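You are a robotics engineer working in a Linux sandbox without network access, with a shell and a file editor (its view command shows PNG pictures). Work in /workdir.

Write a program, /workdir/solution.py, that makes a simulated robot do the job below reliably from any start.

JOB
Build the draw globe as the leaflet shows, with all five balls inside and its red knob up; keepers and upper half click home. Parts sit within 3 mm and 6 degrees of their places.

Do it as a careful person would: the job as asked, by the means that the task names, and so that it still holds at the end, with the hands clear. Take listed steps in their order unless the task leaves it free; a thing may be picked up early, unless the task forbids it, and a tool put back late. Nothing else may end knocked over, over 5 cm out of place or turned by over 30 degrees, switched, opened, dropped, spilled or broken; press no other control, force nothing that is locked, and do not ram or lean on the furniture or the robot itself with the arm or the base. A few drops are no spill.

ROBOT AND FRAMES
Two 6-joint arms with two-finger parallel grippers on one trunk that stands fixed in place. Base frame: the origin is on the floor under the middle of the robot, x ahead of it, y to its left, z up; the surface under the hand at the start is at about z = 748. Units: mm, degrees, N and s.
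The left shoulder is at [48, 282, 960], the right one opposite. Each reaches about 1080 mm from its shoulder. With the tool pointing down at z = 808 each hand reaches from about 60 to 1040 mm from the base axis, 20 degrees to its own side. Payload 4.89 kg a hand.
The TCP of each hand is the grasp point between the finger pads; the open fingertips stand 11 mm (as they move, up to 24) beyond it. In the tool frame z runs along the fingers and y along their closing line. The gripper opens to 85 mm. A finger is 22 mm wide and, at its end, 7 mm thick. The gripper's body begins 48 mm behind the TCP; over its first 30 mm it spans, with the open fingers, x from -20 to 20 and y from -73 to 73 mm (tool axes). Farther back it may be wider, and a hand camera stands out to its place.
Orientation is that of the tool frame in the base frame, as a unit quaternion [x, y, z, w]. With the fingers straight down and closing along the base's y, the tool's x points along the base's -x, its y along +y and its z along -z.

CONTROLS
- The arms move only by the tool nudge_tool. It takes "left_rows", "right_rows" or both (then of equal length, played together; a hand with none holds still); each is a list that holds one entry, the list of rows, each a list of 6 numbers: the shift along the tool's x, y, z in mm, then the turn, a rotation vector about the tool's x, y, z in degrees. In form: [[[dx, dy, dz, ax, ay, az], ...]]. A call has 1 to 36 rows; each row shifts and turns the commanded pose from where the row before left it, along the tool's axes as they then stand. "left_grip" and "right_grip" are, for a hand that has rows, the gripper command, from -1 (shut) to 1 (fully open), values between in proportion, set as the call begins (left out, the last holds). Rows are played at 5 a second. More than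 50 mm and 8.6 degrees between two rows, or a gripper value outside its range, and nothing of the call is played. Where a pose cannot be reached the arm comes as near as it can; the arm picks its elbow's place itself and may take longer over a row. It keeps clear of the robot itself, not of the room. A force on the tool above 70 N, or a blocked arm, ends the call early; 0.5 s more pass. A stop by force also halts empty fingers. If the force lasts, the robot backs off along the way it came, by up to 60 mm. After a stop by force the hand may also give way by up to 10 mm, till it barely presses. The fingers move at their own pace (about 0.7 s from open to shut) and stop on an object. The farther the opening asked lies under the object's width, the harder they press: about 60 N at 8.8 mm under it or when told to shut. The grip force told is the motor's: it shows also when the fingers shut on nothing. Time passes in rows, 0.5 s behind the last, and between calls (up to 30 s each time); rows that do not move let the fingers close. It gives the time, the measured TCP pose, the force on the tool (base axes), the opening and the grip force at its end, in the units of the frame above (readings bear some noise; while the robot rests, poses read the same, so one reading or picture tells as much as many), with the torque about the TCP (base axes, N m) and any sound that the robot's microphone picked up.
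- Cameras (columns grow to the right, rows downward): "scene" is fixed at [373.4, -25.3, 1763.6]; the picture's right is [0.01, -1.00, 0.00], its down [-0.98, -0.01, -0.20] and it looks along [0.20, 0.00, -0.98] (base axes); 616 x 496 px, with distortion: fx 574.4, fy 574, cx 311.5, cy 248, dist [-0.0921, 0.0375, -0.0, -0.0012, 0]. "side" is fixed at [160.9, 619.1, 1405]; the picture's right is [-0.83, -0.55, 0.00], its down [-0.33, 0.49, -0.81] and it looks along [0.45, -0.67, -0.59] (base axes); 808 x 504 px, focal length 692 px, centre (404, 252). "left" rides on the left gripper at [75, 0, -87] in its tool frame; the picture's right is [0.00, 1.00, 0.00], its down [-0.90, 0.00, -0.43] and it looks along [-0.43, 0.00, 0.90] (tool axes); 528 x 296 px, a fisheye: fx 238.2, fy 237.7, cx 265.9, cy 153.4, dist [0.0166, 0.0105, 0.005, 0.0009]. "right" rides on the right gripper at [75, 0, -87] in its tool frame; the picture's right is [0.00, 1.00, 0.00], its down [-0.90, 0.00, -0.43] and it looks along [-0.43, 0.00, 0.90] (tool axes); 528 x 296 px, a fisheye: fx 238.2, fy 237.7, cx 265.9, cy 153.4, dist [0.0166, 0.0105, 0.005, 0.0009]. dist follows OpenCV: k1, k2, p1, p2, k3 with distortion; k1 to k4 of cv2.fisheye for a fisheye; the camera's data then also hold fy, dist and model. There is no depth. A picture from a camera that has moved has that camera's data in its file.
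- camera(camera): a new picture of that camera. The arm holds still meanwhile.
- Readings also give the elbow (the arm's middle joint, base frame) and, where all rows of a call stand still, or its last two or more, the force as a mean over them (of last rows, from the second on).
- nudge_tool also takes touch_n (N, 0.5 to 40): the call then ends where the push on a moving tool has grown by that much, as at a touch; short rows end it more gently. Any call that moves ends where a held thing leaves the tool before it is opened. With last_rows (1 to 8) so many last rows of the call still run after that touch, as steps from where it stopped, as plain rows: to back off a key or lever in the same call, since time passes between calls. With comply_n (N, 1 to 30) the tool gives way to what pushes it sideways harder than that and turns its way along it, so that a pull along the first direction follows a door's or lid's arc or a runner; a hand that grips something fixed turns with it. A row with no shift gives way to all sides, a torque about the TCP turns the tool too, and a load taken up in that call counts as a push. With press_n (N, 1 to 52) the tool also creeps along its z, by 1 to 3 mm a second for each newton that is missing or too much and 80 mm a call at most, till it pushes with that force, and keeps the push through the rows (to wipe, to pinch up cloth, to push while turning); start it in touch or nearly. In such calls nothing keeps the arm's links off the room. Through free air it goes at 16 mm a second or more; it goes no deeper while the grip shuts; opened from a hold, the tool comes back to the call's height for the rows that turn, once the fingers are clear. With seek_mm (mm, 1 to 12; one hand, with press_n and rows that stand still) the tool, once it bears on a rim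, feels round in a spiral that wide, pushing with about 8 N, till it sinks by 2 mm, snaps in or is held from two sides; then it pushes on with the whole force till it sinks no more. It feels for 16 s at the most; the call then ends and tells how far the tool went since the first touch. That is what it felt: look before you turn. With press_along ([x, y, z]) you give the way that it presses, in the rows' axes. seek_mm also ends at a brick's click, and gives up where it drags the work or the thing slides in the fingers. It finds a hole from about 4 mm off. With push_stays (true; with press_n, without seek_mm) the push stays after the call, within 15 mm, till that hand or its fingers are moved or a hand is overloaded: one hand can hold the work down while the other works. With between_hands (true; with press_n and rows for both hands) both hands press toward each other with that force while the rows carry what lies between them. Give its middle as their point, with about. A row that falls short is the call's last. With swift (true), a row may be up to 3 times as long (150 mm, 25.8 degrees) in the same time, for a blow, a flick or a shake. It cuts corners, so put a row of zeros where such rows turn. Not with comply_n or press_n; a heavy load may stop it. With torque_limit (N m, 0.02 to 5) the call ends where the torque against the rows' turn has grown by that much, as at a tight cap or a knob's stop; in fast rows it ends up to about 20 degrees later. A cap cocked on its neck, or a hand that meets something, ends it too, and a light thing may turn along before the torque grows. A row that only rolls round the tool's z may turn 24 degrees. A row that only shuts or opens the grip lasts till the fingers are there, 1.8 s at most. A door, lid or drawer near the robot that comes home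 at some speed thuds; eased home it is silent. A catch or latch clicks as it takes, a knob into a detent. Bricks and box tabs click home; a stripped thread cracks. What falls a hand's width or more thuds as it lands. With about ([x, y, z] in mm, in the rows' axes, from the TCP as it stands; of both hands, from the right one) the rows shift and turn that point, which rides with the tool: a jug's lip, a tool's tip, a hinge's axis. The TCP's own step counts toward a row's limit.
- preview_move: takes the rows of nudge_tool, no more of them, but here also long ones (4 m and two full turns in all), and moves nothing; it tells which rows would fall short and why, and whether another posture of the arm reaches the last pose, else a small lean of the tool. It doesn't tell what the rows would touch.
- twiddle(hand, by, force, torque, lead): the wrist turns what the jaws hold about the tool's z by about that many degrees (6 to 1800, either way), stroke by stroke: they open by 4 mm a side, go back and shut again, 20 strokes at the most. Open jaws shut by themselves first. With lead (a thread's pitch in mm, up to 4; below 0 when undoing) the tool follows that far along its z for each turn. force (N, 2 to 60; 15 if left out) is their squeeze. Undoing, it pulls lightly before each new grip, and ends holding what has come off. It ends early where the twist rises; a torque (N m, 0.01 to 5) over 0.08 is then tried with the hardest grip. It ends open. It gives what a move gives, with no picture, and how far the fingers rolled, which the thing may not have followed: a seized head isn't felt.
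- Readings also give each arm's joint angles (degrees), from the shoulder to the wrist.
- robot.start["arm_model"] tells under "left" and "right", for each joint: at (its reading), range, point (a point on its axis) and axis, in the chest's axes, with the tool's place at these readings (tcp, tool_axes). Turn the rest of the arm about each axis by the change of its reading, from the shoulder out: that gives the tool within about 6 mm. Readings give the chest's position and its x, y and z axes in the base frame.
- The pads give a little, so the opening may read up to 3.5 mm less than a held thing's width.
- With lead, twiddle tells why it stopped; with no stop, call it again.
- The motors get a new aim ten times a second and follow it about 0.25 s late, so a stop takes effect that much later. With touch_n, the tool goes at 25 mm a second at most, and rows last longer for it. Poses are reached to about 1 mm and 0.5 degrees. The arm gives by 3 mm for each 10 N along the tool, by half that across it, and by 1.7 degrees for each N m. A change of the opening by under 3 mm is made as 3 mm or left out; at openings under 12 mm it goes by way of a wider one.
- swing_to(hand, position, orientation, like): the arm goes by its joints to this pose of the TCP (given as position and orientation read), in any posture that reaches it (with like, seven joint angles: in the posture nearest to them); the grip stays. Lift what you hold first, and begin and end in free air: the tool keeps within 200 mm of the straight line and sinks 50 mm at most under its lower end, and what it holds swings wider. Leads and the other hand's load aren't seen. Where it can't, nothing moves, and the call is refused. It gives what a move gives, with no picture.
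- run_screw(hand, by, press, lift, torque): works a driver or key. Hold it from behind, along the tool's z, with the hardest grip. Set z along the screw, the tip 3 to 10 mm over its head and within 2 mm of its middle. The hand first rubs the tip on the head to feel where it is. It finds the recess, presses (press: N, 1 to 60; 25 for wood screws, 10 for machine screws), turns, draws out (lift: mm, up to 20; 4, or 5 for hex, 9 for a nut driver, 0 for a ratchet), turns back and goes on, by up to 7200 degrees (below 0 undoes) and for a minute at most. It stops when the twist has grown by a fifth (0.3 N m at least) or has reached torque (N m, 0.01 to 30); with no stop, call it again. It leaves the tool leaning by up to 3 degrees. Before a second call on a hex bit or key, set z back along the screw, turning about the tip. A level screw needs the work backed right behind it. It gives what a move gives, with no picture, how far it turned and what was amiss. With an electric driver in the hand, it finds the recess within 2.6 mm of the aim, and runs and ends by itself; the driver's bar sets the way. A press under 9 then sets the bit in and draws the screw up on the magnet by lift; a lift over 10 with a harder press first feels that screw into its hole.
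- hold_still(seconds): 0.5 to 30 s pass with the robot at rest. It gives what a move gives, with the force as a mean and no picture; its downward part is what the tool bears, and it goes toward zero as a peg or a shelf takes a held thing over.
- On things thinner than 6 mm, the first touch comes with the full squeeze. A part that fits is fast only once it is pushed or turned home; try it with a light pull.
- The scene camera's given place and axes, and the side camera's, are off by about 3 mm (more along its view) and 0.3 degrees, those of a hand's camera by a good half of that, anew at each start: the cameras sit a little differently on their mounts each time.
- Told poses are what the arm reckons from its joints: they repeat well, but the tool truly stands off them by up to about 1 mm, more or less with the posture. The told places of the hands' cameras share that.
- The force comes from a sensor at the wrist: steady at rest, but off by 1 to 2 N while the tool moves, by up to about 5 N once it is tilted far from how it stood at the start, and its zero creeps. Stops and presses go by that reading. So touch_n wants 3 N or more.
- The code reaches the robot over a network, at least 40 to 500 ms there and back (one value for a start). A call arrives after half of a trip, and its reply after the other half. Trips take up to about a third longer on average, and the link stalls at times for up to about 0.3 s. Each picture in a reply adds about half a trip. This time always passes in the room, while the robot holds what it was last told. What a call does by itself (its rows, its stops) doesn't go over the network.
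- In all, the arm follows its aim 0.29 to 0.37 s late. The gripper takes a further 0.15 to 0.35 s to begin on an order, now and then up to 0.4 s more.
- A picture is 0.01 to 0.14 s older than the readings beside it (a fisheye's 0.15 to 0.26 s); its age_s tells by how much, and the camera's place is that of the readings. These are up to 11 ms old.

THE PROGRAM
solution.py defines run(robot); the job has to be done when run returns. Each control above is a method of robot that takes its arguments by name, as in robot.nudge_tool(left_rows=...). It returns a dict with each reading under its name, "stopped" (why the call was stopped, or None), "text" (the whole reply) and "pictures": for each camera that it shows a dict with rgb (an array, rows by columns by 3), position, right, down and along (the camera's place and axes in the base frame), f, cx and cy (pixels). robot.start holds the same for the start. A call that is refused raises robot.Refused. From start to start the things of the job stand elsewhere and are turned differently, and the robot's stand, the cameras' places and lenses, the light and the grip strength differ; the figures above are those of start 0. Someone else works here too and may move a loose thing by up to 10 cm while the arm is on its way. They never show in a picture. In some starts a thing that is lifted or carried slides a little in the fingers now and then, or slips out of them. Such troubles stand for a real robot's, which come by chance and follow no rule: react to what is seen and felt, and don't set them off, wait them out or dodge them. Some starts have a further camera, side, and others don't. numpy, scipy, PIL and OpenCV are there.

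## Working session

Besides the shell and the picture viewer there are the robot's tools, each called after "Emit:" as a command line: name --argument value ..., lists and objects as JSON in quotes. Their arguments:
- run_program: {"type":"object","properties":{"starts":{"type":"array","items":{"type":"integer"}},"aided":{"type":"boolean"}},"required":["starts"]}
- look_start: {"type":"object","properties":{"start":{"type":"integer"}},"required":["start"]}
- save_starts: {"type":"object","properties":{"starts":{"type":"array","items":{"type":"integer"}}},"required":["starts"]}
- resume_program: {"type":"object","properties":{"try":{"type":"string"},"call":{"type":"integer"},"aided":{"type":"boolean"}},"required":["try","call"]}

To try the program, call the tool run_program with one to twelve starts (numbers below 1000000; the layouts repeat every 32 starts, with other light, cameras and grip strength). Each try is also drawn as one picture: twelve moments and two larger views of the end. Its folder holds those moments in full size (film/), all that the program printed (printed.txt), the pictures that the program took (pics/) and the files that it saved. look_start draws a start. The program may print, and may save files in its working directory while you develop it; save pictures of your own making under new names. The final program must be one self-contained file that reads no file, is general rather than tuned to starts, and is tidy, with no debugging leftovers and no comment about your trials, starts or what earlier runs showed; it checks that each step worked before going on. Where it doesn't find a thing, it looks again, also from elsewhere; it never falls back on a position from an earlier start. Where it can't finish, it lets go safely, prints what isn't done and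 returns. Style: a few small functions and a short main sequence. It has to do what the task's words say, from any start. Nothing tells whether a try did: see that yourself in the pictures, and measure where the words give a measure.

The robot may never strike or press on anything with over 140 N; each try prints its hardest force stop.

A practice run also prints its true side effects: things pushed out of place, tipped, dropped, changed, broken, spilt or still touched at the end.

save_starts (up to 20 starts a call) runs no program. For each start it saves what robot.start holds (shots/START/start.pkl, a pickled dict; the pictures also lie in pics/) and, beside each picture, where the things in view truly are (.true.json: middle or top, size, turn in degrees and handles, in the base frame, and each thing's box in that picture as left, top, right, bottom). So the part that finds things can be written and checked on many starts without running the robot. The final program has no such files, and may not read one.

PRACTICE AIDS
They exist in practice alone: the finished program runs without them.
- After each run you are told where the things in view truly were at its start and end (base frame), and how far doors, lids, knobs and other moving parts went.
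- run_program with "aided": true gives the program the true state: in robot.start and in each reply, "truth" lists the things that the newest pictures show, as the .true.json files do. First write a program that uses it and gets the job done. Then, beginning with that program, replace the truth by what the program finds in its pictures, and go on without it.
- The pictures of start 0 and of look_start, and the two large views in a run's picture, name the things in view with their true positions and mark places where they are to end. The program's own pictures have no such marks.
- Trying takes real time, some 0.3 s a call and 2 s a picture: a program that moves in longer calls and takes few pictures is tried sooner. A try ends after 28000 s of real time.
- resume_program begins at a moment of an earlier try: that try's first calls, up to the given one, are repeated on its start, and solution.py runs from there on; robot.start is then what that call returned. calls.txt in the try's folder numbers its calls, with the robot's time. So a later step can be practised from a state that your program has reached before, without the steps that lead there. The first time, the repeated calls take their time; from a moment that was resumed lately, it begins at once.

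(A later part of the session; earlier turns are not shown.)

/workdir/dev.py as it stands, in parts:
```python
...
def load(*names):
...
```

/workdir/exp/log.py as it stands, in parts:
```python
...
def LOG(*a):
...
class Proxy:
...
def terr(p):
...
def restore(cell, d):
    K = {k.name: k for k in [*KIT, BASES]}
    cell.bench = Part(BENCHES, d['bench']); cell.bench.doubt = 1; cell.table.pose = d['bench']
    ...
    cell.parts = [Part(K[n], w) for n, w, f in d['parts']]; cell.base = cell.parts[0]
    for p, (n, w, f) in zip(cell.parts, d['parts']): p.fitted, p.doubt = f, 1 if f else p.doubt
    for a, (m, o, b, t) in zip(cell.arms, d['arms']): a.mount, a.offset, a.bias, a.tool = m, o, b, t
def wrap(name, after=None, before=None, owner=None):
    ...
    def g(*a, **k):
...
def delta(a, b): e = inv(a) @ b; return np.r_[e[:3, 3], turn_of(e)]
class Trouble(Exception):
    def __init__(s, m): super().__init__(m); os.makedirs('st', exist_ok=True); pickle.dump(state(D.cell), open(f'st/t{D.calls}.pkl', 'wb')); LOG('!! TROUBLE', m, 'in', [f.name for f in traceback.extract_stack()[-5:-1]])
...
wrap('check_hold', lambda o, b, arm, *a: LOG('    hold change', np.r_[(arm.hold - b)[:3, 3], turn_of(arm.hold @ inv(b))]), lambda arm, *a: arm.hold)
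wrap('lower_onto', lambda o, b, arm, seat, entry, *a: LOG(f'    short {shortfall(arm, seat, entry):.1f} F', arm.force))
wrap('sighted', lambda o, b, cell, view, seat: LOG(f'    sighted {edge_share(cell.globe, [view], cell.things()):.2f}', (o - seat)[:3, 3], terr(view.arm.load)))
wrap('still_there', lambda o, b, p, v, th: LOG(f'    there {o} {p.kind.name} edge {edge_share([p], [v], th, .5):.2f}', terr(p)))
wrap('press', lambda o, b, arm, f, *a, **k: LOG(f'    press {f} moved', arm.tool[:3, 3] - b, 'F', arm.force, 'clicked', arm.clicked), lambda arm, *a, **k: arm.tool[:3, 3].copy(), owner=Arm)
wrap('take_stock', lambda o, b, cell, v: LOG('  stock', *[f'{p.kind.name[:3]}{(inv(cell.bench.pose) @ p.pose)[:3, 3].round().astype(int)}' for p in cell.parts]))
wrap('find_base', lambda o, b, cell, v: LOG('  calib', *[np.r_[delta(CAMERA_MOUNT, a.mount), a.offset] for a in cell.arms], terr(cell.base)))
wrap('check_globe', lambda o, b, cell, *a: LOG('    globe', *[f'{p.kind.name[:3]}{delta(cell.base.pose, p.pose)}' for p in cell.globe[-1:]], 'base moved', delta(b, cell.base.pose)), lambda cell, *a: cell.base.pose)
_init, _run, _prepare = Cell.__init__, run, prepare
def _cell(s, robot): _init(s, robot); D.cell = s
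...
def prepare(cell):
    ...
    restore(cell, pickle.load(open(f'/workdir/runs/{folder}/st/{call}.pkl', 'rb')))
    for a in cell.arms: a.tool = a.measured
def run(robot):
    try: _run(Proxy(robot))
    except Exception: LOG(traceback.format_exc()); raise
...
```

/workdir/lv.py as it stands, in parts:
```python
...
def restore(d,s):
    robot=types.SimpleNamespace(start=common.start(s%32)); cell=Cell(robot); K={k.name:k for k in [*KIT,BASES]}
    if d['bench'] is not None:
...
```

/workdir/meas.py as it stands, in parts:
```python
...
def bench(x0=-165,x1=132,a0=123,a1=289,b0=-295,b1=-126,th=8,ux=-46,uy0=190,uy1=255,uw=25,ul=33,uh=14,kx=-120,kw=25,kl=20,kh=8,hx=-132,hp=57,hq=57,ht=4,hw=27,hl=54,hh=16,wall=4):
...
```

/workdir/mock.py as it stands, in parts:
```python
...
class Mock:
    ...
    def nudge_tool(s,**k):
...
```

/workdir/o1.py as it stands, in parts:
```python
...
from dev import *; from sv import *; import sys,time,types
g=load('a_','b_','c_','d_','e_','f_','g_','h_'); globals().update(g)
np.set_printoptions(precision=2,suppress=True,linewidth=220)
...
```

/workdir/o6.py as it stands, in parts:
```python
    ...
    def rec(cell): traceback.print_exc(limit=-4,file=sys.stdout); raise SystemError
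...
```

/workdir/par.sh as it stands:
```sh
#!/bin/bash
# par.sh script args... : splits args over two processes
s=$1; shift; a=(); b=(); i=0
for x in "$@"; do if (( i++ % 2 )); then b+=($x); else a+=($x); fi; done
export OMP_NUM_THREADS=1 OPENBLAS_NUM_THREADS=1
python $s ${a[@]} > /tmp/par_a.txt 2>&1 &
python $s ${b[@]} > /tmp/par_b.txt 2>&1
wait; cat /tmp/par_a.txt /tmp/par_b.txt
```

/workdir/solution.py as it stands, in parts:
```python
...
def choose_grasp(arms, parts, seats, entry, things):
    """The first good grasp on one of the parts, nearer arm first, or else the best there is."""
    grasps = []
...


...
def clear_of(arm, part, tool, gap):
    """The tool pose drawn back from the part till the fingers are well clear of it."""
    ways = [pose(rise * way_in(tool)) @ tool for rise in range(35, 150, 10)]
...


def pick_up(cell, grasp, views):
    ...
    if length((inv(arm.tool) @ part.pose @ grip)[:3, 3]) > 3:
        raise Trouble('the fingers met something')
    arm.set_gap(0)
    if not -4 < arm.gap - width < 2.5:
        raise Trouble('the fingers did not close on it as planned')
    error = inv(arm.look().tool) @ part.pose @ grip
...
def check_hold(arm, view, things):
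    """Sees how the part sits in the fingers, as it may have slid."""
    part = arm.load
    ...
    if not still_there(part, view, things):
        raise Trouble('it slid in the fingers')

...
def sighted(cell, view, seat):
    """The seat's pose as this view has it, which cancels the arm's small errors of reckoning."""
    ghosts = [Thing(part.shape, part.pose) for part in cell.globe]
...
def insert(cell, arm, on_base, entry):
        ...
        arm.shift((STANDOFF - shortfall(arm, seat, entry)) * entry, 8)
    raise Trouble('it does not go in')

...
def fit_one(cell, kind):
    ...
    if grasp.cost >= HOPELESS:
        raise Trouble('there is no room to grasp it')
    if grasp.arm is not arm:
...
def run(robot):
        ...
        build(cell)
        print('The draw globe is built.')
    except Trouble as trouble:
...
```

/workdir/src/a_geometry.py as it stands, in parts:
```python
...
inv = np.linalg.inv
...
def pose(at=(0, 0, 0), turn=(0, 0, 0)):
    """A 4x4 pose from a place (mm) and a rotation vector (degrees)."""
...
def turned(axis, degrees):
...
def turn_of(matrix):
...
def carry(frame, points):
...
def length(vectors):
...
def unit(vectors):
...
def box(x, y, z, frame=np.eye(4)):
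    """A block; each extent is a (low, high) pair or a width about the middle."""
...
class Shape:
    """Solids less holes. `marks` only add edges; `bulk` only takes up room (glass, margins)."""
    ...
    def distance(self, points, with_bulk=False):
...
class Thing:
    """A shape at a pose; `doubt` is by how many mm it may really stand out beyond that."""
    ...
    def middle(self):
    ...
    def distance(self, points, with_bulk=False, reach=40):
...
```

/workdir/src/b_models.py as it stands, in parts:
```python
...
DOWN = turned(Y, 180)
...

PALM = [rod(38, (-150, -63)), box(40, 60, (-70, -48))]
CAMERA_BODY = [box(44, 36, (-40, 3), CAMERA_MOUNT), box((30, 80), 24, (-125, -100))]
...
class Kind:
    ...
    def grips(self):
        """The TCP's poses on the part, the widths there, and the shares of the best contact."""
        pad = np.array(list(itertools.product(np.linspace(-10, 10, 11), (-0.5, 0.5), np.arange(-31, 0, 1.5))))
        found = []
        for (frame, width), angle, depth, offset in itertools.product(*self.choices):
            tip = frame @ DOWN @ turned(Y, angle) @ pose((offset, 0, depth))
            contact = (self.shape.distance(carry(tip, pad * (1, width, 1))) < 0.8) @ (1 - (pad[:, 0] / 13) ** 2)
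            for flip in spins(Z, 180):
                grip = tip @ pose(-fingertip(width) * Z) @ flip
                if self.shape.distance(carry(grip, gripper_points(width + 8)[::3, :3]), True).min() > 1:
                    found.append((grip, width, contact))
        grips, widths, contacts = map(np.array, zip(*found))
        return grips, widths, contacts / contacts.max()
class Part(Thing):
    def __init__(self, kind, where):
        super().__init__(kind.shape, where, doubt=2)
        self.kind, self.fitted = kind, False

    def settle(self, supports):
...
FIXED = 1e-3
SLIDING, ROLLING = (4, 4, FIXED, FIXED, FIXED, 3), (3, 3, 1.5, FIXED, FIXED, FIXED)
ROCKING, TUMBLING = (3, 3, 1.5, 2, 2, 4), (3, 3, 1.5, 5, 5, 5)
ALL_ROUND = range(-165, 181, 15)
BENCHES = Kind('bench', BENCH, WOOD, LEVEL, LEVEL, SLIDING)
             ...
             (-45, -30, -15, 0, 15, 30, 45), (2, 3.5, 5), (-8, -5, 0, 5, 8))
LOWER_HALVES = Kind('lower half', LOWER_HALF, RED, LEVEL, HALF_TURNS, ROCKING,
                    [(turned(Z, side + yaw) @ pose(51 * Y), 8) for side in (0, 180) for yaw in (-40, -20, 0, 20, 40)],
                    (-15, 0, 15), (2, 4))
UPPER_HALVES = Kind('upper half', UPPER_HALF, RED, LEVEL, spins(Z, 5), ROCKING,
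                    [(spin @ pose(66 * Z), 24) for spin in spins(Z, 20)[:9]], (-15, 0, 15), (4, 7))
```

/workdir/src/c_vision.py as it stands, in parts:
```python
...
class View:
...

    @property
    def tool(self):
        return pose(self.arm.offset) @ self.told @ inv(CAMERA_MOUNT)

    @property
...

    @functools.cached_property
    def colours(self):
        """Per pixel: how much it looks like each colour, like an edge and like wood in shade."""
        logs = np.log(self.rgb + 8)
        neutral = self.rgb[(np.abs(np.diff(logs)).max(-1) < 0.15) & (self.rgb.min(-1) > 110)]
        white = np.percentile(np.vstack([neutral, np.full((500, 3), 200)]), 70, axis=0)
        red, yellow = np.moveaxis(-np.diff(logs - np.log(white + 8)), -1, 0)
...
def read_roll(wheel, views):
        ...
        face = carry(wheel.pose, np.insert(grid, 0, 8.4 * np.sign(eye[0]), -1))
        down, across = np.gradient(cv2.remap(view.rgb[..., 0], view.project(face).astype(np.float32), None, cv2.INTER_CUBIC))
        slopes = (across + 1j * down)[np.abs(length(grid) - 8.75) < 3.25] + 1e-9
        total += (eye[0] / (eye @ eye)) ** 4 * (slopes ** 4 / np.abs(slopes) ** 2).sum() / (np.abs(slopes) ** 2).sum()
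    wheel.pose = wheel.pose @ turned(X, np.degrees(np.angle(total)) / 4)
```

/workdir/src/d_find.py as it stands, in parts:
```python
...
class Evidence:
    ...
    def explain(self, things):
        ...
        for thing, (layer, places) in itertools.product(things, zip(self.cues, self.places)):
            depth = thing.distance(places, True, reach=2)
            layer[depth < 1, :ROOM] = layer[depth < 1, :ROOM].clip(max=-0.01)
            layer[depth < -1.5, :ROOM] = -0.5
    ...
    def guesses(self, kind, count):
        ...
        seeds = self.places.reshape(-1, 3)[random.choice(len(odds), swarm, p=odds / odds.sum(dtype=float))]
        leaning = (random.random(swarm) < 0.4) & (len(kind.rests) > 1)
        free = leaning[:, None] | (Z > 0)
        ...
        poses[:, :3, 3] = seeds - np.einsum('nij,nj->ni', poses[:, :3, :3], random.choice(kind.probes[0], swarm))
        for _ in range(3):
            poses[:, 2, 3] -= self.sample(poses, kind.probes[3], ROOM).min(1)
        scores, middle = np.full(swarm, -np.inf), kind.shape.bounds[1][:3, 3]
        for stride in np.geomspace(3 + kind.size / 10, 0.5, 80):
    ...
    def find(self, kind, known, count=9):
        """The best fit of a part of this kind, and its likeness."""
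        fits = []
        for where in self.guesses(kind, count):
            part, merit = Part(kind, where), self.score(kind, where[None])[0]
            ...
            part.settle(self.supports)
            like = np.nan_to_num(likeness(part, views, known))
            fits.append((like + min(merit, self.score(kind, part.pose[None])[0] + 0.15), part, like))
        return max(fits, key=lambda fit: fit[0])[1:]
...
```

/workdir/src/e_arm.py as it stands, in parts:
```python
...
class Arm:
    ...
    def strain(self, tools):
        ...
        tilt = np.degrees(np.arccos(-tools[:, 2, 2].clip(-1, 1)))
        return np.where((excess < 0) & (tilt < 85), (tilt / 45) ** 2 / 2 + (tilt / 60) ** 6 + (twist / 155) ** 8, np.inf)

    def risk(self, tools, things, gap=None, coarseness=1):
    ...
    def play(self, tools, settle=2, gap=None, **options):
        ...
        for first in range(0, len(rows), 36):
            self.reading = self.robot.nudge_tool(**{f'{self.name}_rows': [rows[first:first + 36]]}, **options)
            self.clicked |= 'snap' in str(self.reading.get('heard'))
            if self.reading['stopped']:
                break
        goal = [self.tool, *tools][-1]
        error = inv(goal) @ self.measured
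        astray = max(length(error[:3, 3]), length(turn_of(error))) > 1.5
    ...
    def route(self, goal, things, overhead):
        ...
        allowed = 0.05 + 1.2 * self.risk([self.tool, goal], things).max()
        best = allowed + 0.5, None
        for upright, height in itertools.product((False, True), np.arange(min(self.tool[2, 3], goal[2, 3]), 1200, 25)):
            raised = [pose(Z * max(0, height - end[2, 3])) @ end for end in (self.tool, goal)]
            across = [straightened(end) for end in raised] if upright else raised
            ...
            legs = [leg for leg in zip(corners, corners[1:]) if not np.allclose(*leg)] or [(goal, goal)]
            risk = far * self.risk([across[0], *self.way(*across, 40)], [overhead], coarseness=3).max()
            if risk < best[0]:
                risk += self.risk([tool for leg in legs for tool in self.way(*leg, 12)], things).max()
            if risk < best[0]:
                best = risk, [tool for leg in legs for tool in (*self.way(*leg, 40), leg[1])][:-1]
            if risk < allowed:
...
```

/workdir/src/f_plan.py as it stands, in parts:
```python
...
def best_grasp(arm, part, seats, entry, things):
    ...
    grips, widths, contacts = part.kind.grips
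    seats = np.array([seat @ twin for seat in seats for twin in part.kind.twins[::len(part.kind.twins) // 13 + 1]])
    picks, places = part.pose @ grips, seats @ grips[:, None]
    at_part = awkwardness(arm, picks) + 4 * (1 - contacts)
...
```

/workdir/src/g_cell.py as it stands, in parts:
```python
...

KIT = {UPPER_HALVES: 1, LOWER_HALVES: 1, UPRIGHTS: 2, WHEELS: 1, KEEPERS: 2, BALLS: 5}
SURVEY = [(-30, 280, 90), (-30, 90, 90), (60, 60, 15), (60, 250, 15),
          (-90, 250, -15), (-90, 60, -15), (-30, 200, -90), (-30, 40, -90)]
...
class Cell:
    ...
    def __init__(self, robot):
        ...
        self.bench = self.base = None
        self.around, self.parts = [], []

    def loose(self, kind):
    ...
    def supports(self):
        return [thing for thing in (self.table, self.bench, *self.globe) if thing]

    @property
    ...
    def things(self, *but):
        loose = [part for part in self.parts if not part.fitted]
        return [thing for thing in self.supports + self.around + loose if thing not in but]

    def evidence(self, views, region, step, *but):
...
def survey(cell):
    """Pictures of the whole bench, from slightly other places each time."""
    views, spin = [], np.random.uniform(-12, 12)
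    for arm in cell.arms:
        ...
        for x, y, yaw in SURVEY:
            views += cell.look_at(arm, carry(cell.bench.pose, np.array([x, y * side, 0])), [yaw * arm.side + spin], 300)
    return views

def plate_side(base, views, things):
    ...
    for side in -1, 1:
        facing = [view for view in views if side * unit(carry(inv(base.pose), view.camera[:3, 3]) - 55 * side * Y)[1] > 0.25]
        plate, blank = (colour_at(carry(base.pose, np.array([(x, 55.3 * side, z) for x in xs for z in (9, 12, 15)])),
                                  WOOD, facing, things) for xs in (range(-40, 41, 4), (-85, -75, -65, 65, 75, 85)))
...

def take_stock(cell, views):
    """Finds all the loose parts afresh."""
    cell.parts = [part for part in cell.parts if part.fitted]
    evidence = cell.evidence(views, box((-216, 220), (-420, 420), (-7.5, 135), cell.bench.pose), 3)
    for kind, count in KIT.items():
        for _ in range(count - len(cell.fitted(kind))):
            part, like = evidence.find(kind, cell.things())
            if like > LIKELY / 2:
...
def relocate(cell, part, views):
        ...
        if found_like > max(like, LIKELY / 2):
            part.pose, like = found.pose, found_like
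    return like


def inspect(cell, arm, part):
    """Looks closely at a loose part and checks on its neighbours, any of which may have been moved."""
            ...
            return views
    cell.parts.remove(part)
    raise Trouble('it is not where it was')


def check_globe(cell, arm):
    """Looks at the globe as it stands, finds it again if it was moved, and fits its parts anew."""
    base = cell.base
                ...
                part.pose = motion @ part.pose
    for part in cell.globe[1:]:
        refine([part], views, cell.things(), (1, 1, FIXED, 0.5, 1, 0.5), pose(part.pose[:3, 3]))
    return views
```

```bash
cd /workdir; python - <<'E'
def sub(p,*pairs):
    s=open(p).read()
    for a,b in zip(pairs[::2],pairs[1::2]):
        assert s.count(a)==1,(p,a,s.count(a)); s=s.replace(a,b)
    open(p,'w').write(s)
open('ed.py','w').write('''def sub(p,*pairs):
    p='/workdir/'+p; s=open(p).read()
    for a,b in zip(pairs[::2],pairs[1::2]):
        assert s.count(a)==1,(p,a,s.count(a)); s=s.replace(a,b)
    open(p,'w').write(s)
''')
sub('src/a_geometry.py','''    @functools.cached_property
    def hulls(self):''','''    @functools.cached_property
    def filled(self):
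        return Shape(self.solids + self.bulk)

    @functools.cached_property
    def hulls(self):''')
sub('src/c_vision.py','''        down, across = np.gradient(cv2.remap(view.rgb[..., 0], view.project(face).astype(np.float32), None, cv2.INTER_CUBIC))
        slopes = (across + 1j * down)[np.abs(length(grid) - 8.75) < 3.25] + 1e-9
''','''        face = cv2.remap(view.rgb[..., 0], view.project(face).astype(np.float32), None, cv2.INTER_CUBIC)
        down, across = np.gradient(face)
        slopes = (across + 1j * down)[(length(grid) > 5.5) & (length(grid) < 12)] + 1e-9
''')
sub('src/b_models.py',
'''PALM = [''','''PAD_FACES = np.array(list(itertools.product(np.linspace(-10, 10, 11), (-0.5, 0.5), np.arange(-31, 0, 1.5))))
PALM = [''',
'''@functools.cache
def gripper_shape(gap):''','''def contact(shape, tool, gap):
    """How much of the pads lies on the shape, with the tool at this pose in the shape's frame."""
    faces = carry(tool, PAD_FACES * (1, gap, 1) + fingertip(gap) * Z)
    return (shape.distance(faces) < 0.8) @ (1 - (PAD_FACES[:, 0] / 13) ** 2)


@functools.cache
def gripper_shape(gap):''',
'''        pad = np.array(list(itertools.product(np.linspace(-10, 10, 11), (-0.5, 0.5), np.arange(-31, 0, 1.5))))
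        found = []
        for (frame, width), angle, depth, offset in itertools.product(*self.choices):
            tip = frame @ DOWN @ turned(Y, angle) @ pose((offset, 0, depth))
            contact = (self.shape.distance(carry(tip, pad * (1, width, 1))) < 0.8) @ (1 - (pad[:, 0] / 13) ** 2)
            for flip in spins(Z, 180):
                grip = tip @ pose(-fingertip(width) * Z) @ flip
                if self.shape.distance(carry(grip, gripper_points(width + 8)[::3, :3]), True).min() > 1:
                    found.append((grip, width, contact))
''','''        found = []
        for (frame, width), angle, depth, offset, flip in itertools.product(*self.choices, HALF_TURNS):
            grip = frame @ DOWN @ turned(Y, angle) @ pose((offset, 0, depth - fingertip(width))) @ flip
            if self.shape.distance(carry(grip, gripper_points(width + 8)[::3, :3]), True).min() > 1:
                found.append((grip, width, contact(self.shape, grip, width)))
''',
'''    @functools.cached_property
    def probes(self):''','''    def all_ways(self, poses):
        """The poses, each turned in the ways that leave the part the same."""
        return np.array([where @ twin for where in poses for twin in self.twins[::len(self.twins) // 13 + 1]])

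    @functools.cached_property
    def probes(self):''',
'''SLIDING, ROLLING = (4, 4, FIXED, FIXED, FIXED, 3), (3, 3, 1.5, FIXED, FIXED, FIXED)
ROCKING, TUMBLING = (3, 3, 1.5, 2, 2, 4), (3, 3, 1.5, 5, 5, 5)
''','''SLIDING = 4, 4, FIXED, FIXED, FIXED, 3
ROLLING = 3, 3, 1.5, FIXED, FIXED, FIXED
TUMBLING = 3, 3, 1.5, 5, 5, 5
''',
"LEVEL, HALF_TURNS, ROCKING,","LEVEL, HALF_TURNS, TUMBLING,",
"spins(Z, 5), ROCKING,","spins(Z, 5), TUMBLING,",
'''for spin in spins(Z, 20)[:9]], (-15, 0, 15), (4, 7))
''','''for spin in spins(Z, 20)[:9]], (-15, 0, 15), (4, 7))

# The parts' places on the base, whose name plate faces -y, in the order of the leaflet's steps.
PLACES = {UPRIGHTS: [pose((x, 0, 6.2)) for x in (-73, 73)],
          LOWER_HALVES: [pose((0, 0, 110))],
          KEEPERS: [pose((x, 0, 130.2)) for x in (-73, 73)],
          WHEELS: [pose((91, 0, 110))],
          BALLS: [pose((0, 0, 92))] * 5,
          UPPER_HALVES: [pose((0, 0, 110))]}
''')
sub('src/d_find.py',
'''            depth = thing.distance(places, True, reach=2)
''','''            depth = Thing(thing.shape.filled, thing.pose).distance(places, reach=2)
''',
"(random.random(swarm) < 0.4) & (len(kind.rests) > 1)","(random.random(swarm) < 0.4) & (kind.slack is TUMBLING)",
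'''        fits = []
''','''        fits, taken = [], [Thing(thing.shape.filled, thing.pose) for thing in known]
''',
'''            like = np.nan_to_num(likeness(part, views, known))
''','''            free = np.median(distance(taken, carry(part.pose, kind.probes[0]))) > 0
            like = free * np.nan_to_num(likeness(part, views, known))
''',
"fits.append((like + min(merit, self.score(kind, part.pose[None])[0] + 0.15), part, like))",
"fits.append((like + free + min(merit, self.score(kind, part.pose[None])[0] + 0.15), part, like))")
sub('src/e_arm.py',
'''class Trouble(Exception):''','''SLIDE = 25  # how far a carried part may sink in the fingers unnoticed


class Trouble(Exception):''',
'''        return np.where((excess < 0) & (tilt < 85), (tilt / 45) ** 2 / 2 + (tilt / 60) ** 6 + (twist / 155) ** 8, np.inf)
''','''        strain = (tilt / 45) ** 2 / 2 + (tilt / 60) ** 6 + (twist / 155) ** 8
        return np.where((excess < 0) & (tilt < 85), strain, np.inf)
''',
'''        best = allowed + 0.5, None
        for upright, height in itertools.product((False, True), np.arange(min(self.tool[2, 3], goal[2, 3]), 1200, 25)):
''','''        best, heights = (allowed + 0.7, None), np.arange(min(self.tool[2, 3], goal[2, 3]), 1200, 25)
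        for upright, height in itertools.product((False, True), heights):
''',
'''            risk = far * self.risk([across[0], *self.way(*across, 40)], [overhead], coarseness=3).max()
''','''            crossing = np.array([across[0], *self.way(*across, 20)])
            risk = far * self.risk(crossing, [overhead], coarseness=3).max()
            if self.load and risk < best[0]:
                risk += min(0.3, self.risk(pose(-SLIDE * Z) @ crossing, things, coarseness=3).max())
''',
'''[tool for leg in legs for tool in (*self.way(*leg, 40), leg[1])][:-1]''',
'''[tool for leg in legs for tool in (*self.way(*leg, 20 if self.load else 40), leg[1])][:-1]''')
sub('src/f_plan.py','''    seats = np.array([seat @ twin for seat in seats for twin in part.kind.twins[::len(part.kind.twins) // 13 + 1]])
''','''    seats = part.kind.all_ways(seats)
''')
sub('src/g_cell.py',
'''KIT = {UPPER_HALVES: 1, LOWER_HALVES: 1, UPRIGHTS: 2, WHEELS: 1, KEEPERS: 2, BALLS: 5}
''','',
'''        self.around, self.parts = [], []
''','''        self.around, self.parts, self.lost = [], [], []
        self.survey_spins = itertools.cycle((0, 12, -12))
''',
'''    @property
    def globe(self):''','''    def lacking(self, kind):
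        return len(PLACES[kind]) - len(self.fitted(kind))

    def misfit(self, part):
        """The shift, in the base's axes, and the angle by which a part is off its place."""
        here = inv(self.base.pose) @ part.pose
        place = min(PLACES[part.kind], key=lambda place: part.kind.apart(here, place)[0])
        return Thing(part.shape, here).middle - Thing(part.shape, place).middle, part.kind.apart(here, place)[1]

    @property
    def finished_globe(self):
        return [Thing(kind.shape, self.base.pose @ place) for kind in PLACES for place in PLACES[kind][:2]]

    @property
    def globe(self):''',
'''        return [thing for thing in (self.table, self.bench, *self.globe) if thing]
''','''        trays = [thing for thing in self.around if thing.shape is OTHER_KIT]
        return [thing for thing in (self.table, self.bench, *trays, *self.globe) if thing]
''',
'''        loose = [part for part in self.parts if not part.fitted]
        return [thing for thing in self.supports + self.around + loose if thing not in but]
''','''        loose = [part for part in self.parts if not part.fitted]
        return [thing for thing in dict.fromkeys(self.supports + self.around + loose) if thing not in but]
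''',
"views, spin = [], np.random.uniform(-12, 12)","views, spin = [], next(cell.survey_spins)",
'''            views += cell.look_at(arm, carry(cell.bench.pose, np.array([x, y * side, 0])), [yaw * arm.side + spin], 300)
''','''            point = carry(cell.bench.pose, x * X + y * side * Y)
            views += cell.look_at(arm, point, [yaw * arm.side + spin], 300)
''',
'''        facing = [view for view in views if side * unit(carry(inv(base.pose), view.camera[:3, 3]) - 55 * side * Y)[1] > 0.25]
''','''        face = base.pose @ pose(55 * side * Y)
        facing = [view for view in views if side * unit(carry(inv(face), view.camera[:3, 3]))[1] > 0.25]
''',
'''def take_stock(cell, views):
    """Finds all the loose parts afresh."""
    cell.parts = [part for part in cell.parts if part.fitted]
    evidence = cell.evidence(views, box((-216, 220), (-420, 420), (-7.5, 135), cell.bench.pose), 3)
    for kind, count in KIT.items():
        for _ in range(count - len(cell.fitted(kind))):
''','''def take_stock(cell, views, width=840):
    """Finds all the loose parts afresh, the large ones first."""
    cell.parts = [part for part in cell.parts if part.fitted]
    evidence = cell.evidence(views, box((-216, 220), width, (-7.5, 135), cell.bench.pose), 3)
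    for kind in UPPER_HALVES, LOWER_HALVES, UPRIGHTS, WHEELS, KEEPERS, BALLS:
        for _ in range(cell.lacking(kind)):
''',
'''            part.pose, like = found.pose, found_like
    return like
''','''            part.pose, like = found.pose, found_like
    if part.kind is WHEELS:
        read_roll(part, views)
    return like
''',
'''    for _ in range(3):
        point = part.middle
        views''','''    expected = Part(part.kind, part.pose)
    for _ in range(3):
        point = part.middle
        views''',
'''    cell.parts.remove(part)
    raise''','''    cell.parts.remove(part)
    cell.lost.append(expected)
    raise''',
'''    for part in cell.globe[1:]:
        refine([part], views, cell.things(), (1, 1, FIXED, 0.5, 1, 0.5), pose(part.pose[:3, 3]))
    return views
''','''    for part in cell.globe[1:]:
        plays = [turned(Y, 0.6 * way) if part.kind is UPRIGHTS else pose(way * base.pose[:3, 0] @ part.pose[:3, :3])
                 for way in (0, -3.5, 3.5)]
        part.pose = best_fit(part.shape, part.pose @ plays, views, cell.things(part),
                             (1.5, 1, FIXED, 0.5, 1, 0.5), pose(part.pose[:3, 3], turn_of(base.pose))).pose
    return views
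''')
E
cat > src/h_steps.py <<'E'


# ------------------------------------------------------------------ handling a part

IN_HAND = 1.5, 0.2, 1.5, 0.4, 2.5, 0.4


def resting_places(cell, part, rest):
    """Poses in which the part could be laid down so turned, the most open ones first."""
    things = cell.things(part) + cell.finished_globe
    drop = carry(rest, part.shape.points)[:, 2].min()
    spots = carry(cell.bench.pose, np.array(list(itertools.product(range(-160, 101, 10), range(-330, 331, 10), (0, 8)))))
    spots = spots[np.abs(distance(cell.supports, spots)) < 0.5]
    openness = np.min([distance(things, spots + height * Z, True) / height for height in (30, 70, 120)], 0)
    openness -= length(spots - part.middle) / 3000
    while openness.max() > 0.3:
        spot = spots[np.argmax(openness)]
        openness[length(spots - spot) < 35] = 0
        for spin in spins(Z, 360 if part.kind is BALLS else 45):
            points = carry(pose(spot - drop * Z) @ spin @ rest, part.shape.points)
            feet = points[points[:, 2] < spot[2] + 0.5]
            if distance(things, feet - Z).max() < 0 < distance(things, points + Z, True).min():
                yield pose(spot - drop * Z) @ spin @ rest


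def choose_grasp(arms, parts, seats, entry, things):
    """The first good grasp on one of the parts, nearer arm first, or else the best there is."""
    grasps = []
    for arm, part in sorted(itertools.product(arms, parts), key=lambda pair: -pair[0].side * pair[1].middle[1]):
        grasps.append(best_grasp(arm, part, seats, entry, [thing for thing in things if thing is not part]))
        if grasps[-1].cost < GOOD:
            break
    return min(grasps, key=lambda grasp: grasp.cost)


def choose_lift(arms, part, things):
    """The best grasp for just lifting the part."""
    return choose_grasp(arms, [part], [pose(160 * Z) @ part.pose], Z, things)


def choose_stopover(cell, part, seats, entry):
    """A grasp that lays the part down flat where a good grasp can take it on to its seat."""
    things = cell.things(part)
    places = (place for place in itertools.islice(resting_places(cell, part, part.kind.rests[-1]), 120)
              if choose_grasp(cell.arms, [Part(part.kind, place)], seats, entry, things).cost < GOOD)
    best, least = Grasp(HOPELESS, None, part, None, None, None), choose_lift(cell.arms, part, things).cost
    while best.cost > max(GOOD, least + 1) and (some := list(itertools.islice(places, 8))):
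        best = min(best, choose_grasp(cell.arms, [part], some, Z, things), key=lambda grasp: grasp.cost)
    return best


def choose_seat(cell, arm, seats, entry):
    """The seat that is best to reach with the part as the hand holds it."""
    seats = arm.load.kind.all_ways(seats)
    cost, index = best_seat(arm, seats @ inv(arm.hold), arm.gap, entry, cell.things(arm.load))
    if cost >= HOPELESS:
        raise Trouble('there is no room to put it down as it is held')
    return seats[index]


def clear_of(arm, part, tool, gap):
    """The tool pose drawn back from the part till the fingers are well clear of it."""
    ways = [pose(rise * way_in(tool)) @ tool for rise in range(35, 150, 10)]
    return ways[np.argmax(np.r_[arm.risk(ways[:-1], [part], gap) < 0.03, True])]


def reach_for(cell, grasp):
    """Brings the open fingers over the part and takes a last picture of it."""
    _, arm, part, grip, width, _ = grasp
    if grasp.cost >= HOPELESS:
        raise Trouble('there is no room to grasp it')
    cell.make_way(arm)
    arm.set_gap(width + PLAY)
    cell.go(arm, clear_of(arm, part, part.pose @ grip, width + PLAY))
    return arm.look()


def close_on(grasp, tool):
    _, arm, part, _, width, _ = grasp
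    arm.move(clear_of(arm, part, tool, width + PLAY), settle=0)
    arm.move(tool, 8, touch_n=6)
    if length((arm.tool - tool)[:3, 3]) > 3:
        raise Trouble('the fingers met something')
    arm.set_gap(0)
    if not -4 < arm.gap - width < 2.5:
        raise Trouble('the fingers did not close on it as planned')


def pick_up(cell, grasp, views):
    _, arm, part, grip, _, _ = grasp
    views, others = views + [reach_for(cell, grasp)], cell.things(part)
    refine([part], views, others, part.kind.slack)
    part.settle(cell.supports)
    if not still_there(part, views[-1], others):
        raise Trouble('it was moved')
    close_on(grasp, part.pose @ grip)
    view = arm.look()
    error = inv(view.tool) @ part.pose @ grip
    part.pose = view.tool @ pose(error[:3, 3] * (1, 0, 1), turn_of(error) * Y) @ inv(grip)
    if part.kind is WHEELS:
        read_roll(part, views + [view])
    arm.load, arm.hold = part, inv(view.tool) @ part.pose
    arm.shift(30 * Z)


def check_hold(arm, view, things):
    """Sees how the part sits in the fingers, as it may have slid."""
    part = arm.load
    slides = [pose(depth * way) @ part.pose for depth in range(4, SLIDE + 6, 4)
              for way in (-way_in(view.tool), view.tool[:3, 2])[:1 + (view.tool[2, 2] > -0.95)]]
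    slides = [slide for slide in slides if contact(part.shape, inv(slide) @ view.tool, arm.gap) > 5]
    seen = best_fit(part.shape, [part.pose, *slides], [view], things, IN_HAND, view.tool @ pose(15 * Z))
    if edge_share([seen], [view], things) > edge_share([part], [view], things) + 0.15:
        part.pose, arm.hold = seen.pose, inv(view.tool) @ seen.pose
    if not still_there(part, view, things):
        raise Trouble('it slid in the fingers')


def hover(arm, seat, entry):
    """The tool pose from which the held part is moved onto the seat."""
    return pose((STANDOFF + SLIDE * entry[2]) * entry) @ seat @ inv(arm.hold)


def shortfall(arm, seat, entry):
    return (arm.load.pose - seat)[:3, 3] @ entry


def lower_onto(arm, seat, entry, beyond):
    """Moves the held part in till it touches."""
    arm.move(hover(arm, seat, entry), settle=0)
    arm.move(pose(-beyond * entry) @ seat @ inv(arm.hold), 4, touch_n=5)


def let_go(arm, part):
    arm.load, gap = None, arm.gap + PLAY
    arm.set_gap(gap)
    arm.move(clear_of(arm, part, arm.tool, gap), 10, touch_n=10)


def lay_down(cell, arm, seat):
    cell.go(arm, hover(arm, seat, Z))
    lower_onto(arm, seat, Z, 4)
    let_go(arm, arm.load)


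def fetch(cell, parts, seats, entry):
    """Picks up the handiest part and gives the grasp; or, where no good grasp leads to a seat, only
    lays the part down better."""
    _, arm, part, *_ = choose_grasp(cell.arms, parts, seats, entry, cell.things())
    views = inspect(cell, arm, part)
    shift, angle = cell.misfit(part)
    if length(shift) < 6 and angle < 10:
        part.fitted = True
        return None
    grasp = direct = choose_grasp(cell.arms, [part], seats, entry, cell.things())
    if direct.cost > FAIR and (stopover := choose_stopover(cell, part, seats, entry)).cost < direct.cost - 2:
        grasp = stopover
    pick_up(cell, grasp, views if grasp.arm is arm else inspect(cell, grasp.arm, part))
    return grasp if grasp is direct else lay_down(cell, grasp.arm, grasp.seat)


def recover(cell):
    """Sets down, turned as it is, what a hand still holds, and brings low hands up clear."""
    for arm in cell.arms:
        if arm.load:
            arm.shift(SLIDE * Z, touch_n=15)
            places = resting_places(cell, arm.load, pose(turn=turn_of(arm.load.pose)))
            lay_down(cell, arm, choose_seat(cell, arm, itertools.islice(places, 40), Z))
        elif arm.tool[2, 3] < TABLE_HEIGHT + 130 or arm.squeezing:
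            arm.set_gap(min(85, arm.gap + PLAY * arm.squeezing))
            arm.shift(50 * way_in(arm.tool), touch_n=15)
E
cat > src/i_build.py <<'E'


# ------------------------------------------------------------------ building

OVERSHOOT = 4  # the loose uprights give way by about this before the wheel slides along the axle
TOLERANCE = 1.7
SHORTFALLS = {UPRIGHTS: 11, LOWER_HALVES: 6, KEEPERS: 5, WHEELS: 5, BALLS: 12, UPPER_HALVES: 4}
FORCES = {UPRIGHTS: [10], KEEPERS: [15, 25], UPPER_HALVES: [25, 40, 52]}
CLICKING = KEEPERS, UPPER_HALVES


def seats_for(cell, kind):
    """The free places for a part of this kind as the globe stands, and the direction from which it
    comes onto them."""
    base = cell.base.pose
    uprights = [upright.pose for upright in cell.fitted(UPRIGHTS)]
    if kind is UPRIGHTS:
        seats = base @ PLACES[kind]
    elif kind is KEEPERS:
        seats = [upright @ pose(124 * Z) for upright in uprights]
    elif kind is LOWER_HALVES:
        one, other = (carry(upright, 104 * Z) for upright in uprights)
        seats = [pose((one + other) / 2, Z * np.degrees(np.arctan2(*(other - one)[1::-1])))]
    else:
        lower = cell.fitted(LOWER_HALVES)[0].pose
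        if kind is WHEELS:
            outward = np.sign(lower[:3, 0] @ base[:3, 0])
            return [lower @ pose(91 * outward * X)], outward * lower[:3, 0]
        return [pose(carry(lower, -18 * Z)) if kind is BALLS else lower], Z
    return [seat for seat in seats if all(kind.apart(seat, part.pose)[0] > 30 for part in cell.fitted(kind))], Z


def sighted(cell, view, seat):
    """The seat's pose as this view has it, which cancels the arm's small errors of reckoning."""
    ghosts = [Thing(part.shape, part.pose) for part in cell.globe]
    refine(ghosts, [view], cell.things(*cell.globe), (1, 1, 0.3, 0.1, 0.1, 0.3), pose(seat[:3, 3]))
    return ghosts[0].pose @ inv(cell.base.pose) @ seat


def pushed_away(cell, view, entry):
    """Whether the base has slid off before a part that missed its seat."""
    starts = [pose(-way * entry) @ cell.base.pose for way in range(0, 24, 3)]
    seen = best_fit(BASE, starts, [view], cell.things(cell.base), SLIDING)
    return length(seen.middle - cell.base.middle) > 5


def slide_in(cell, arm, seat, entry):
    """Moves the held part onto its seat; tells whether it got there."""
    kind = arm.load.kind
    lower_onto(arm, seat, entry, OVERSHOOT if kind is WHEELS else 2.5)
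    if shortfall(arm, seat, entry) > 3.5 and kind not in (WHEELS, BALLS):
        arm.press(10, -entry, seek_mm=3)
    if shortfall(arm, seat, entry) > SHORTFALLS[kind]:
        return False
    if kind is WHEELS:
        arm.shift(-min(0, shortfall(arm, seat, entry)) * entry, 2)
        return not pushed_away(cell, arm.look(), entry)
    return True


def insert(cell, arm):
    """Carries the held part to its seat, lines it up by sight and moves it in; gives that seat."""
    part = arm.load
    for attempt, sideways in enumerate((0, 0, 1, -1)):
        if attempt:
            check_globe(cell, arm)
        seats, entry = seats_for(cell, part.kind)
        seat = choose_seat(cell, arm, seats, entry)
        cell.go(arm, hover(arm, seat, entry))
        view = arm.look()
        check_hold(arm, view, cell.things(part))
        if attempt or edge_share(cell.globe, [view], cell.things()) > 0.3:
            aside = pose(sideways * unit(np.cross(entry, arm.tool[:3, 1])))
            if slide_in(cell, arm, aside @ sighted(cell, view, seat), entry):
                return seat
            arm.shift(STANDOFF * entry, 8)
    raise Trouble('it does not go in')


def press_home(arm, forces):
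    for force in forces:
        if not arm.clicked:
            arm.press(force, -Z)


def tap_home(cell, arm, part):
    """Presses a part down with the shut fingertips."""
    arm.set_gap(0)
    top = carry(part.pose, part.shape.points[:, 2].max() * Z)
    tools = hand_down(top + fingertip(0) * Z) @ spins(Z, 30)
    tool = tools[np.argmin(arm.strain(tools) + 10 * arm.risk(tools, cell.things(part)))]
    cell.go(arm, pose(15 * Z) @ tool)
    arm.move(pose(-3 * Z) @ tool, 4, touch_n=5)
    press_home(arm, (30, 42, 52))
    arm.shift(25 * Z)
    arm.set_gap(40)


def search(cell, kind):
    """Looks all round for parts of this kind. A ball that was dropped over the bowl and is nowhere
    outside it counts as put in."""
    take_stock(cell, survey(cell), 1140)
    for part in cell.lost:
        if kind is part.kind is BALLS and not cell.loose(kind) and length(cell.misfit(part)[0][:2]) < 75:
            print('A ball slipped over the bowl and is not outside it, so it is taken to be inside.')
            part.fitted = True
            cell.parts.append(part)
    cell.lost.clear()


def fit_one(cell, kind):
    """Fetches one part of this kind and fits it; tells whether that kind is complete."""
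    if not cell.loose(kind):
        search(cell, kind)
    elif grasp := fetch(cell, cell.loose(kind), *seats_for(cell, kind)):
        arm, part = grasp.arm, grasp.part
        arm.clicked = False
        seat = insert(cell, arm)
        press_home(arm, FORCES.get(kind, []))
        let_go(arm, part)
        part.fitted, part.pose = True, seat
        if kind in CLICKING and not arm.clicked:
            tap_home(cell, arm, part)
        part.clicked = kind in CLICKING and arm.clicked
        if kind is not BALLS:
            views = check_globe(cell, arm)
            if not part.clicked and likeness(part, views, cell.things()) < LIKELY:
                part.fitted = False
                raise Trouble('it is not seen in its place')
    return not cell.lacking(kind)


def make_room(cell):
    """Moves aside a small part that would be hard to grasp beside the globe; tells if there is none."""
    for part in cell.loose(KEEPERS) + cell.loose(WHEELS) + cell.loose(BALLS):
        if cell.base.distance(part.middle[None]) < 40:
            now, later = (choose_lift(cell.arms, part, cell.things() + more).cost for more in ([], cell.finished_globe))
            if later > max(GOOD, now + 3):
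                places = list(itertools.islice(resting_places(cell, part, part.kind.rests[-1]), 16))
                if grasp := fetch(cell, [part], places, Z):
                    lay_down(cell, grasp.arm, grasp.seat)
                return False
    return True


def lead(cell, part, shifts):
    """Takes hold of a fitted part, leads it slowly through small shifts, and looks at the result."""
    grasp = choose_lift(cell.arms, part, cell.things())
    close_on(grasp, sighted(cell, reach_for(cell, grasp), part.pose) @ grasp.grip)
    for shift in shifts:
        grasp.arm.shift(shift, 0.4)
    let_go(grasp.arm, part)
    check_globe(cell, grasp.arm)


def true_up(cell):
    """Centres the globe or the wheel along the axle; tells if all was in place. Lifting the axle a
    little lets a leaning upright stand up again."""
    axle = cell.base.pose[:3, 0]
    off = {part: cell.misfit(part)[0][0] for part in cell.globe[1:]}
    handles = cell.fitted(UPPER_HALVES) or cell.fitted(LOWER_HALVES)
    astray = [part for part in off if abs(off[part]) > TOLERANCE]
    if not handles or not astray:
        return True
    if any(part.kind is not WHEELS for part in astray):
        lead(cell, handles[0], [-off[handles[0]] * axle, 2.4 * Z, -2.4 * Z])
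    else:
        past = OVERSHOOT * np.sign(off[astray[0]]) * axle
        lead(cell, astray[0], [-off[astray[0]] * axle - past, past])
    return False


def repeat(cell, name, times, step, *arguments):
    """Runs a step till it tells that nothing is left for it to do; tells whether that came about."""
    for _ in range(times):
        try:
            recover(cell)
            if step(cell, *arguments):
                return True
        except Trouble as trouble:
            print(f'{name}: {trouble}')
    return False


def prepare(cell):
    views = find_bench(cell) + survey(cell)
    find_base(cell, views)
    take_stock(cell, views)
    return True


def build(cell):
    repeat(cell, 'making room', 5, make_room)
    for kind in PLACES:
        if not repeat(cell, kind.name, cell.lacking(kind) + 8, fit_one, kind):
            return
        repeat(cell, 'truing up', 3, true_up)


def stand_clear(cell):
    for arm in cell.arms:
        if arm.load:
            arm.shift((TABLE_HEIGHT - arm.tool[2, 3]) * Z, 5, touch_n=5)
            let_go(arm, arm.load)
        cell.park(arm)
    return True


def faults(cell):
    """What is not done."""
    found = [f'{kind.name} not fitted ({cell.lacking(kind)})' for kind in PLACES if cell.lacking(kind)]
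    for part in cell.globe[1:]:
        shift, angle = cell.misfit(part)
        if length(shift) > 3 or angle > 6:
            found.append(f'{part.kind.name} {length(shift):.0f} mm and {angle:.0f} degrees off its place')
        if part.kind in CLICKING and not part.clicked:
            found.append(f'{part.kind.name} was not heard to click')
    return found


def run(robot):
    cell = Cell(robot)
    if repeat(cell, 'looking round', 2, prepare):
        build(cell)
    repeat(cell, 'finishing', 3, stand_clear)
    print('Not done: ' + '; '.join(faults(cell)) if faults(cell) else 'The draw globe is built.')
E
python - <<'E'
from ed import sub
sub('src/e_arm.py','''    @property
    def force(self):
        return np.array(self.reading[f'{self.name}_contact_force'])
''','''    @property
    def squeezing(self):
        return self.reading[f'{self.name}_gripper_force'] > 10
''',
'''            self.reading = self.robot.nudge_tool(**{f'{self.name}_rows': [rows[first:first + 36]]}, **options)
''','''            try:
                self.reading = self.robot.nudge_tool(**{f'{self.name}_rows': [rows[first:first + 36]]}, **options)
            except self.robot.Refused as refusal:
                self.follow(self.measured)
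                raise Trouble(f'a move was refused: {refusal}') from refusal
''')
sub('src/b_models.py','''        super().__init__(kind.shape, where, doubt=2)
        self.kind, self.fitted = kind, False
''','''        super().__init__(kind.shape, where, doubt=2)
        self.kind, self.fitted, self.clicked = kind, False, False
''')
sub('src/i_build.py',"part.fitted, part.pose = True, seat","part.fitted, part.doubt, part.pose = True, 1, seat")
sub('exp/log.py',"K = {k.name: k for k in [*KIT, BASES]}","K = {k.name: k for k in [*PLACES, BASES]}",
"p.fitted, p.doubt = f, 1 if f else p.doubt","p.fitted, p.clicked, p.doubt = f, f, 1 if f else p.doubt",
"F', arm.force))","F', np.array(arm.reading[arm.name+'_contact_force'])))",
"'F', arm.force, 'clicked'","'clicked'",
"terr(view.arm.load)))","terr(view.arm.load) if view.arm.load else ''))",
"wrap('take_stock', lambda o, b, cell, v:","wrap('take_stock', lambda o, b, cell, *v:",
"*[f'{p.kind.name[:3]}{delta(cell.base.pose, p.pose)}' for p in cell.globe[-1:]], 'base moved', delta(b, cell.base.pose))",
"*[f'{p.kind.name[:3]}{cell.misfit(p)[0][:2]}' for p in cell.globe[1:]], 'base moved', delta(b, cell.base.pose)[[0, 1, 5]])",
"_init, _run,","wrap('lead', before=lambda cell, p, sh: LOG('== lead', p.kind.name, sh[0]))\nwrap('pushed_away', lambda o, *a: LOG('    pushed', o))\n_init, _run,",
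"    for a in cell.arms: a.tool = a.measured\n","    for a in cell.arms: a.tool = a.measured\n    return True\n")
sub('src/i_build.py','''        if not repeat(cell, kind.name, cell.lacking(kind) + 8, fit_one, kind):''','''        if cell.lacking(kind) and not repeat(cell, kind.name, cell.lacking(kind) + 8, fit_one, kind):''')
E
sed -i "s/'g_','h_')/'g_','h_','i_')/; s/\[\*KIT,BASES\]/[*PLACES,BASES]/" o1.py lv.py; cat o6.py; ./build.sh log; ./par.sh o1.py 1 3 5 8 9 14 15 16 17 21 24 27
```

```text
"""kinematic dry run with perfect vision on cached cells (o6.py 5) or on a logged state (o6.py 017_start5:40)"""
from lv import *
import traceback
def sim(cell,tag):
    t0=time.time(); N={'rows':0,'looks':0}
    def play(arm,tools,settle=2,gap=None,**o):
        N['rows']+=len(tools)+settle; arm.reading=dict(arm.reading); arm.clicked=True
        if tools:
            ok=arm.posture(np.array(tools))[0]<0.02
            if not ok.all(): print(tag,'  unreachable rows in',[f.name for f in traceback.extract_stack()[-4:-1]])
            arm.follow(tools[-1])
        if gap is not None: arm.reading[arm.name+'_finger_gap']=gap or N.get('w',0)
        return True
    def look(arm): N['looks']+=1; return types.SimpleNamespace(tool=arm.tool,arm=arm)
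    Arm.play,Arm.look=play,look
    g.update(refine=lambda *a:None,likeness=lambda *a:1.,edge_share=lambda *a:.6,still_there=lambda *a:True)
    def pick(cell,gr,views): N['w']=gr.width; N['g']=gr; pick_up(cell,gr,views)
    def lay(cell,arm,seat): p=arm.load; lay_down(cell,arm,seat); p.pose=seat; print(tag,'  stopover',p.kind.name)
    g.update(pick_up=pick,lay_down=lay,prepare=lambda c:None)
    def rec(cell): traceback.print_exc(limit=-4,file=sys.stdout); raise SystemError
    g['recover']=rec
    try:
        survey(cell); build(cell); [cell.park(a) for a in cell.arms]
    except SystemError: pickle.dump([(a.tool,a.hold) for a in cell.arms],open('/tmp/fail.pkl','wb'))
    except Trouble: traceback.print_exc(limit=-4,file=sys.stdout)
    print(tag,'done',N['rows'],N['looks'],f'{time.time()-t0:.0f}s',flush=True)
for a in sys.argv[1:]:
    sim(lstate(*a.split(':')) if ':' in a else cached(int(a))[0],a)
1680 solution.py
1 3 5 41s off [-2.96 -0.94 -0.  ] base yaw err -0.0 lead 0.97
     bas 148 | upp 107 | low 112 | upr 109 | upr 73 BAD[ 1. -8.  0.]1 | han 123 | kee 96 | kee 54 BAD[-3.  2.  3.]84 | bal 91 | bal 92 | bal 91 | bal 84 | bal 79
5 3 5 40s off [-0.33 -0.83  0.  ] base yaw err 0.0 lead 0.94
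     bas 142 | upp 114 | low 111 | upr 120 | upr 112 | han 127 | kee 112 | kee 103 | bal 114 | bal 112 | bal 102 | bal 100 | bal 92
9 3 5 42s off [ 0.45 -0.13 -0.  ] base yaw err -0.0 lead 0.89
     bas 139 | upp 110 | low 119 | upr 120 | upr 110 | han 125 | kee 89 | kee 95 | bal 104 | bal 97 | bal 95 | bal 85 | bal 86
15 3 5 39s off [-2.03 -1.59 -0.  ] base yaw err -0.0 lead 1.0
     bas 144 | upp 114 | low 99 | upr 123 | upr 120 | han 128 | kee 93 | kee 97 | bal 134 | bal 96 | bal 95 | bal 93 | bal 90
17 3 5 39s off [-1.21  1.51  0.  ] base yaw err 0.3 lead 1.0
     bas 146 | upp 118 | low 127 | upr 111 | upr 106 | han 137 | kee 108 | kee 97 | bal 132 | bal 109 | bal 98 | bal 105 | bal 82
24 3 5 42s off [-1.39 -0.17 -0.  ] base yaw err -0.1 lead 0.99
     bas 142 | upp 113 | low 119 | upr 125 | upr 112 | han 124 | kee 113 | kee 96 | bal 108 | bal 111 | bal 107 | bal 105 | bal 116
3 3 5 42s off [-0.55 -1.86 -0.  ] base yaw err 0.0 lead 0.99
     bas 136 | upp 108 | low 101 | upr 117 | upr 102 | han 105 | kee 102 | kee 94 | bal 111 | bal 99 | bal 86 | bal 84 | bal 101
8 3 5 37s off [-1.07 -1.51 -0.  ] base yaw err 0.1 lead 0.87
     bas 140 | upp 108 | low 108 | upr 105 | upr 95 | han 115 | kee 96 | kee 98 | bal 134 | bal 90 | bal 81 | bal 79 | bal 78
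14 3 5 47s off [-1.76  0.52 -0.  ] base yaw err 0.0 lead 1.0
     bas 152 | upp 115 | low 131 | upr 113 | upr 106 | han 121 | kee 105 | kee 93 | bal 113 | bal 105 | bal 105 | bal 95 | bal 97
16 3 5 41s off [-1.88 -1.51 -0.  ] base yaw err 0.2 lead 1.0
     bas 142 | upp 105 | low 126 | upr 108 | upr 98 | han 111 | kee 110 | kee 108 | bal 104 | bal 102 | bal 86 | bal 86 | bal 80
21 3 5 41s off [ 0.79 -0.69  0.  ] base yaw err 0.1 lead 0.87
     bas 142 | upp 111 | low 111 | upr 112 | upr 100 | han 126 | kee 92 | kee 93 | bal 104 | bal 101 | bal 94 | bal 93 | bal 85
27 3 4 42s off [ 0.94 -0.81 -0.  ] base yaw err -0.0 lead 0.97
     bas 138 | upp 109 | low 118 | upr 117 | upr 109 | han 126 | kee 101 | kee 93 | bal 118 | bal 106 | bal 106 | bal 96 | bal 97
```

```bash
cd /workdir; python - <<'E'
from ed import sub
sub('src/i_build.py','''def stand_clear(cell):
    for arm in cell.arms:
        if arm.load:
            arm.shift((TABLE_HEIGHT - arm.tool[2, 3]) * Z, 5, touch_n=5)
            let_go(arm, arm.load)
        cell.park(arm)
    return True
''','''def stand_clear(cell):
    with contextlib.suppress(Trouble):
        recover(cell)
    for arm in cell.arms:
        with contextlib.suppress(Trouble):
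            if arm.load:
                arm.shift((TABLE_HEIGHT - arm.tool[2, 3]) * Z, 5, touch_n=5)
                let_go(arm, arm.load)
            cell.park(arm)
''',"    repeat(cell, 'finishing', 3, stand_clear)\n","    stand_clear(cell)\n")
sub('o6.py',"still_there=lambda *a:True)","still_there=lambda *a:True,read_roll=lambda *a:None,search=lambda *a:1/0)",
'''    def rec(cell): traceback.print_exc(limit=-4,file=sys.stdout); raise SystemError
    g['recover']=rec
''','''    def tr(s,m): print(tag,'TROUBLE',m,[f.name for f in traceback.extract_stack()[-6:-1]]); raise SystemError
    Trouble.__init__=tr
''')
E
./par.sh o6.py 1 3 5 8 9 14 15 16 17 21 24 27 018_start0:40 2>&1 | cut -c1-200; ls runs/018_start0/st/*.pkl | grep -v /v | tr '\n' ' ' | sed 's/runs.018_start0.st.//g'
```

```text
Still running in the background as job /tmp/bash_jobs.1000/f78d8fdb3bb0 (pid 6179).
```

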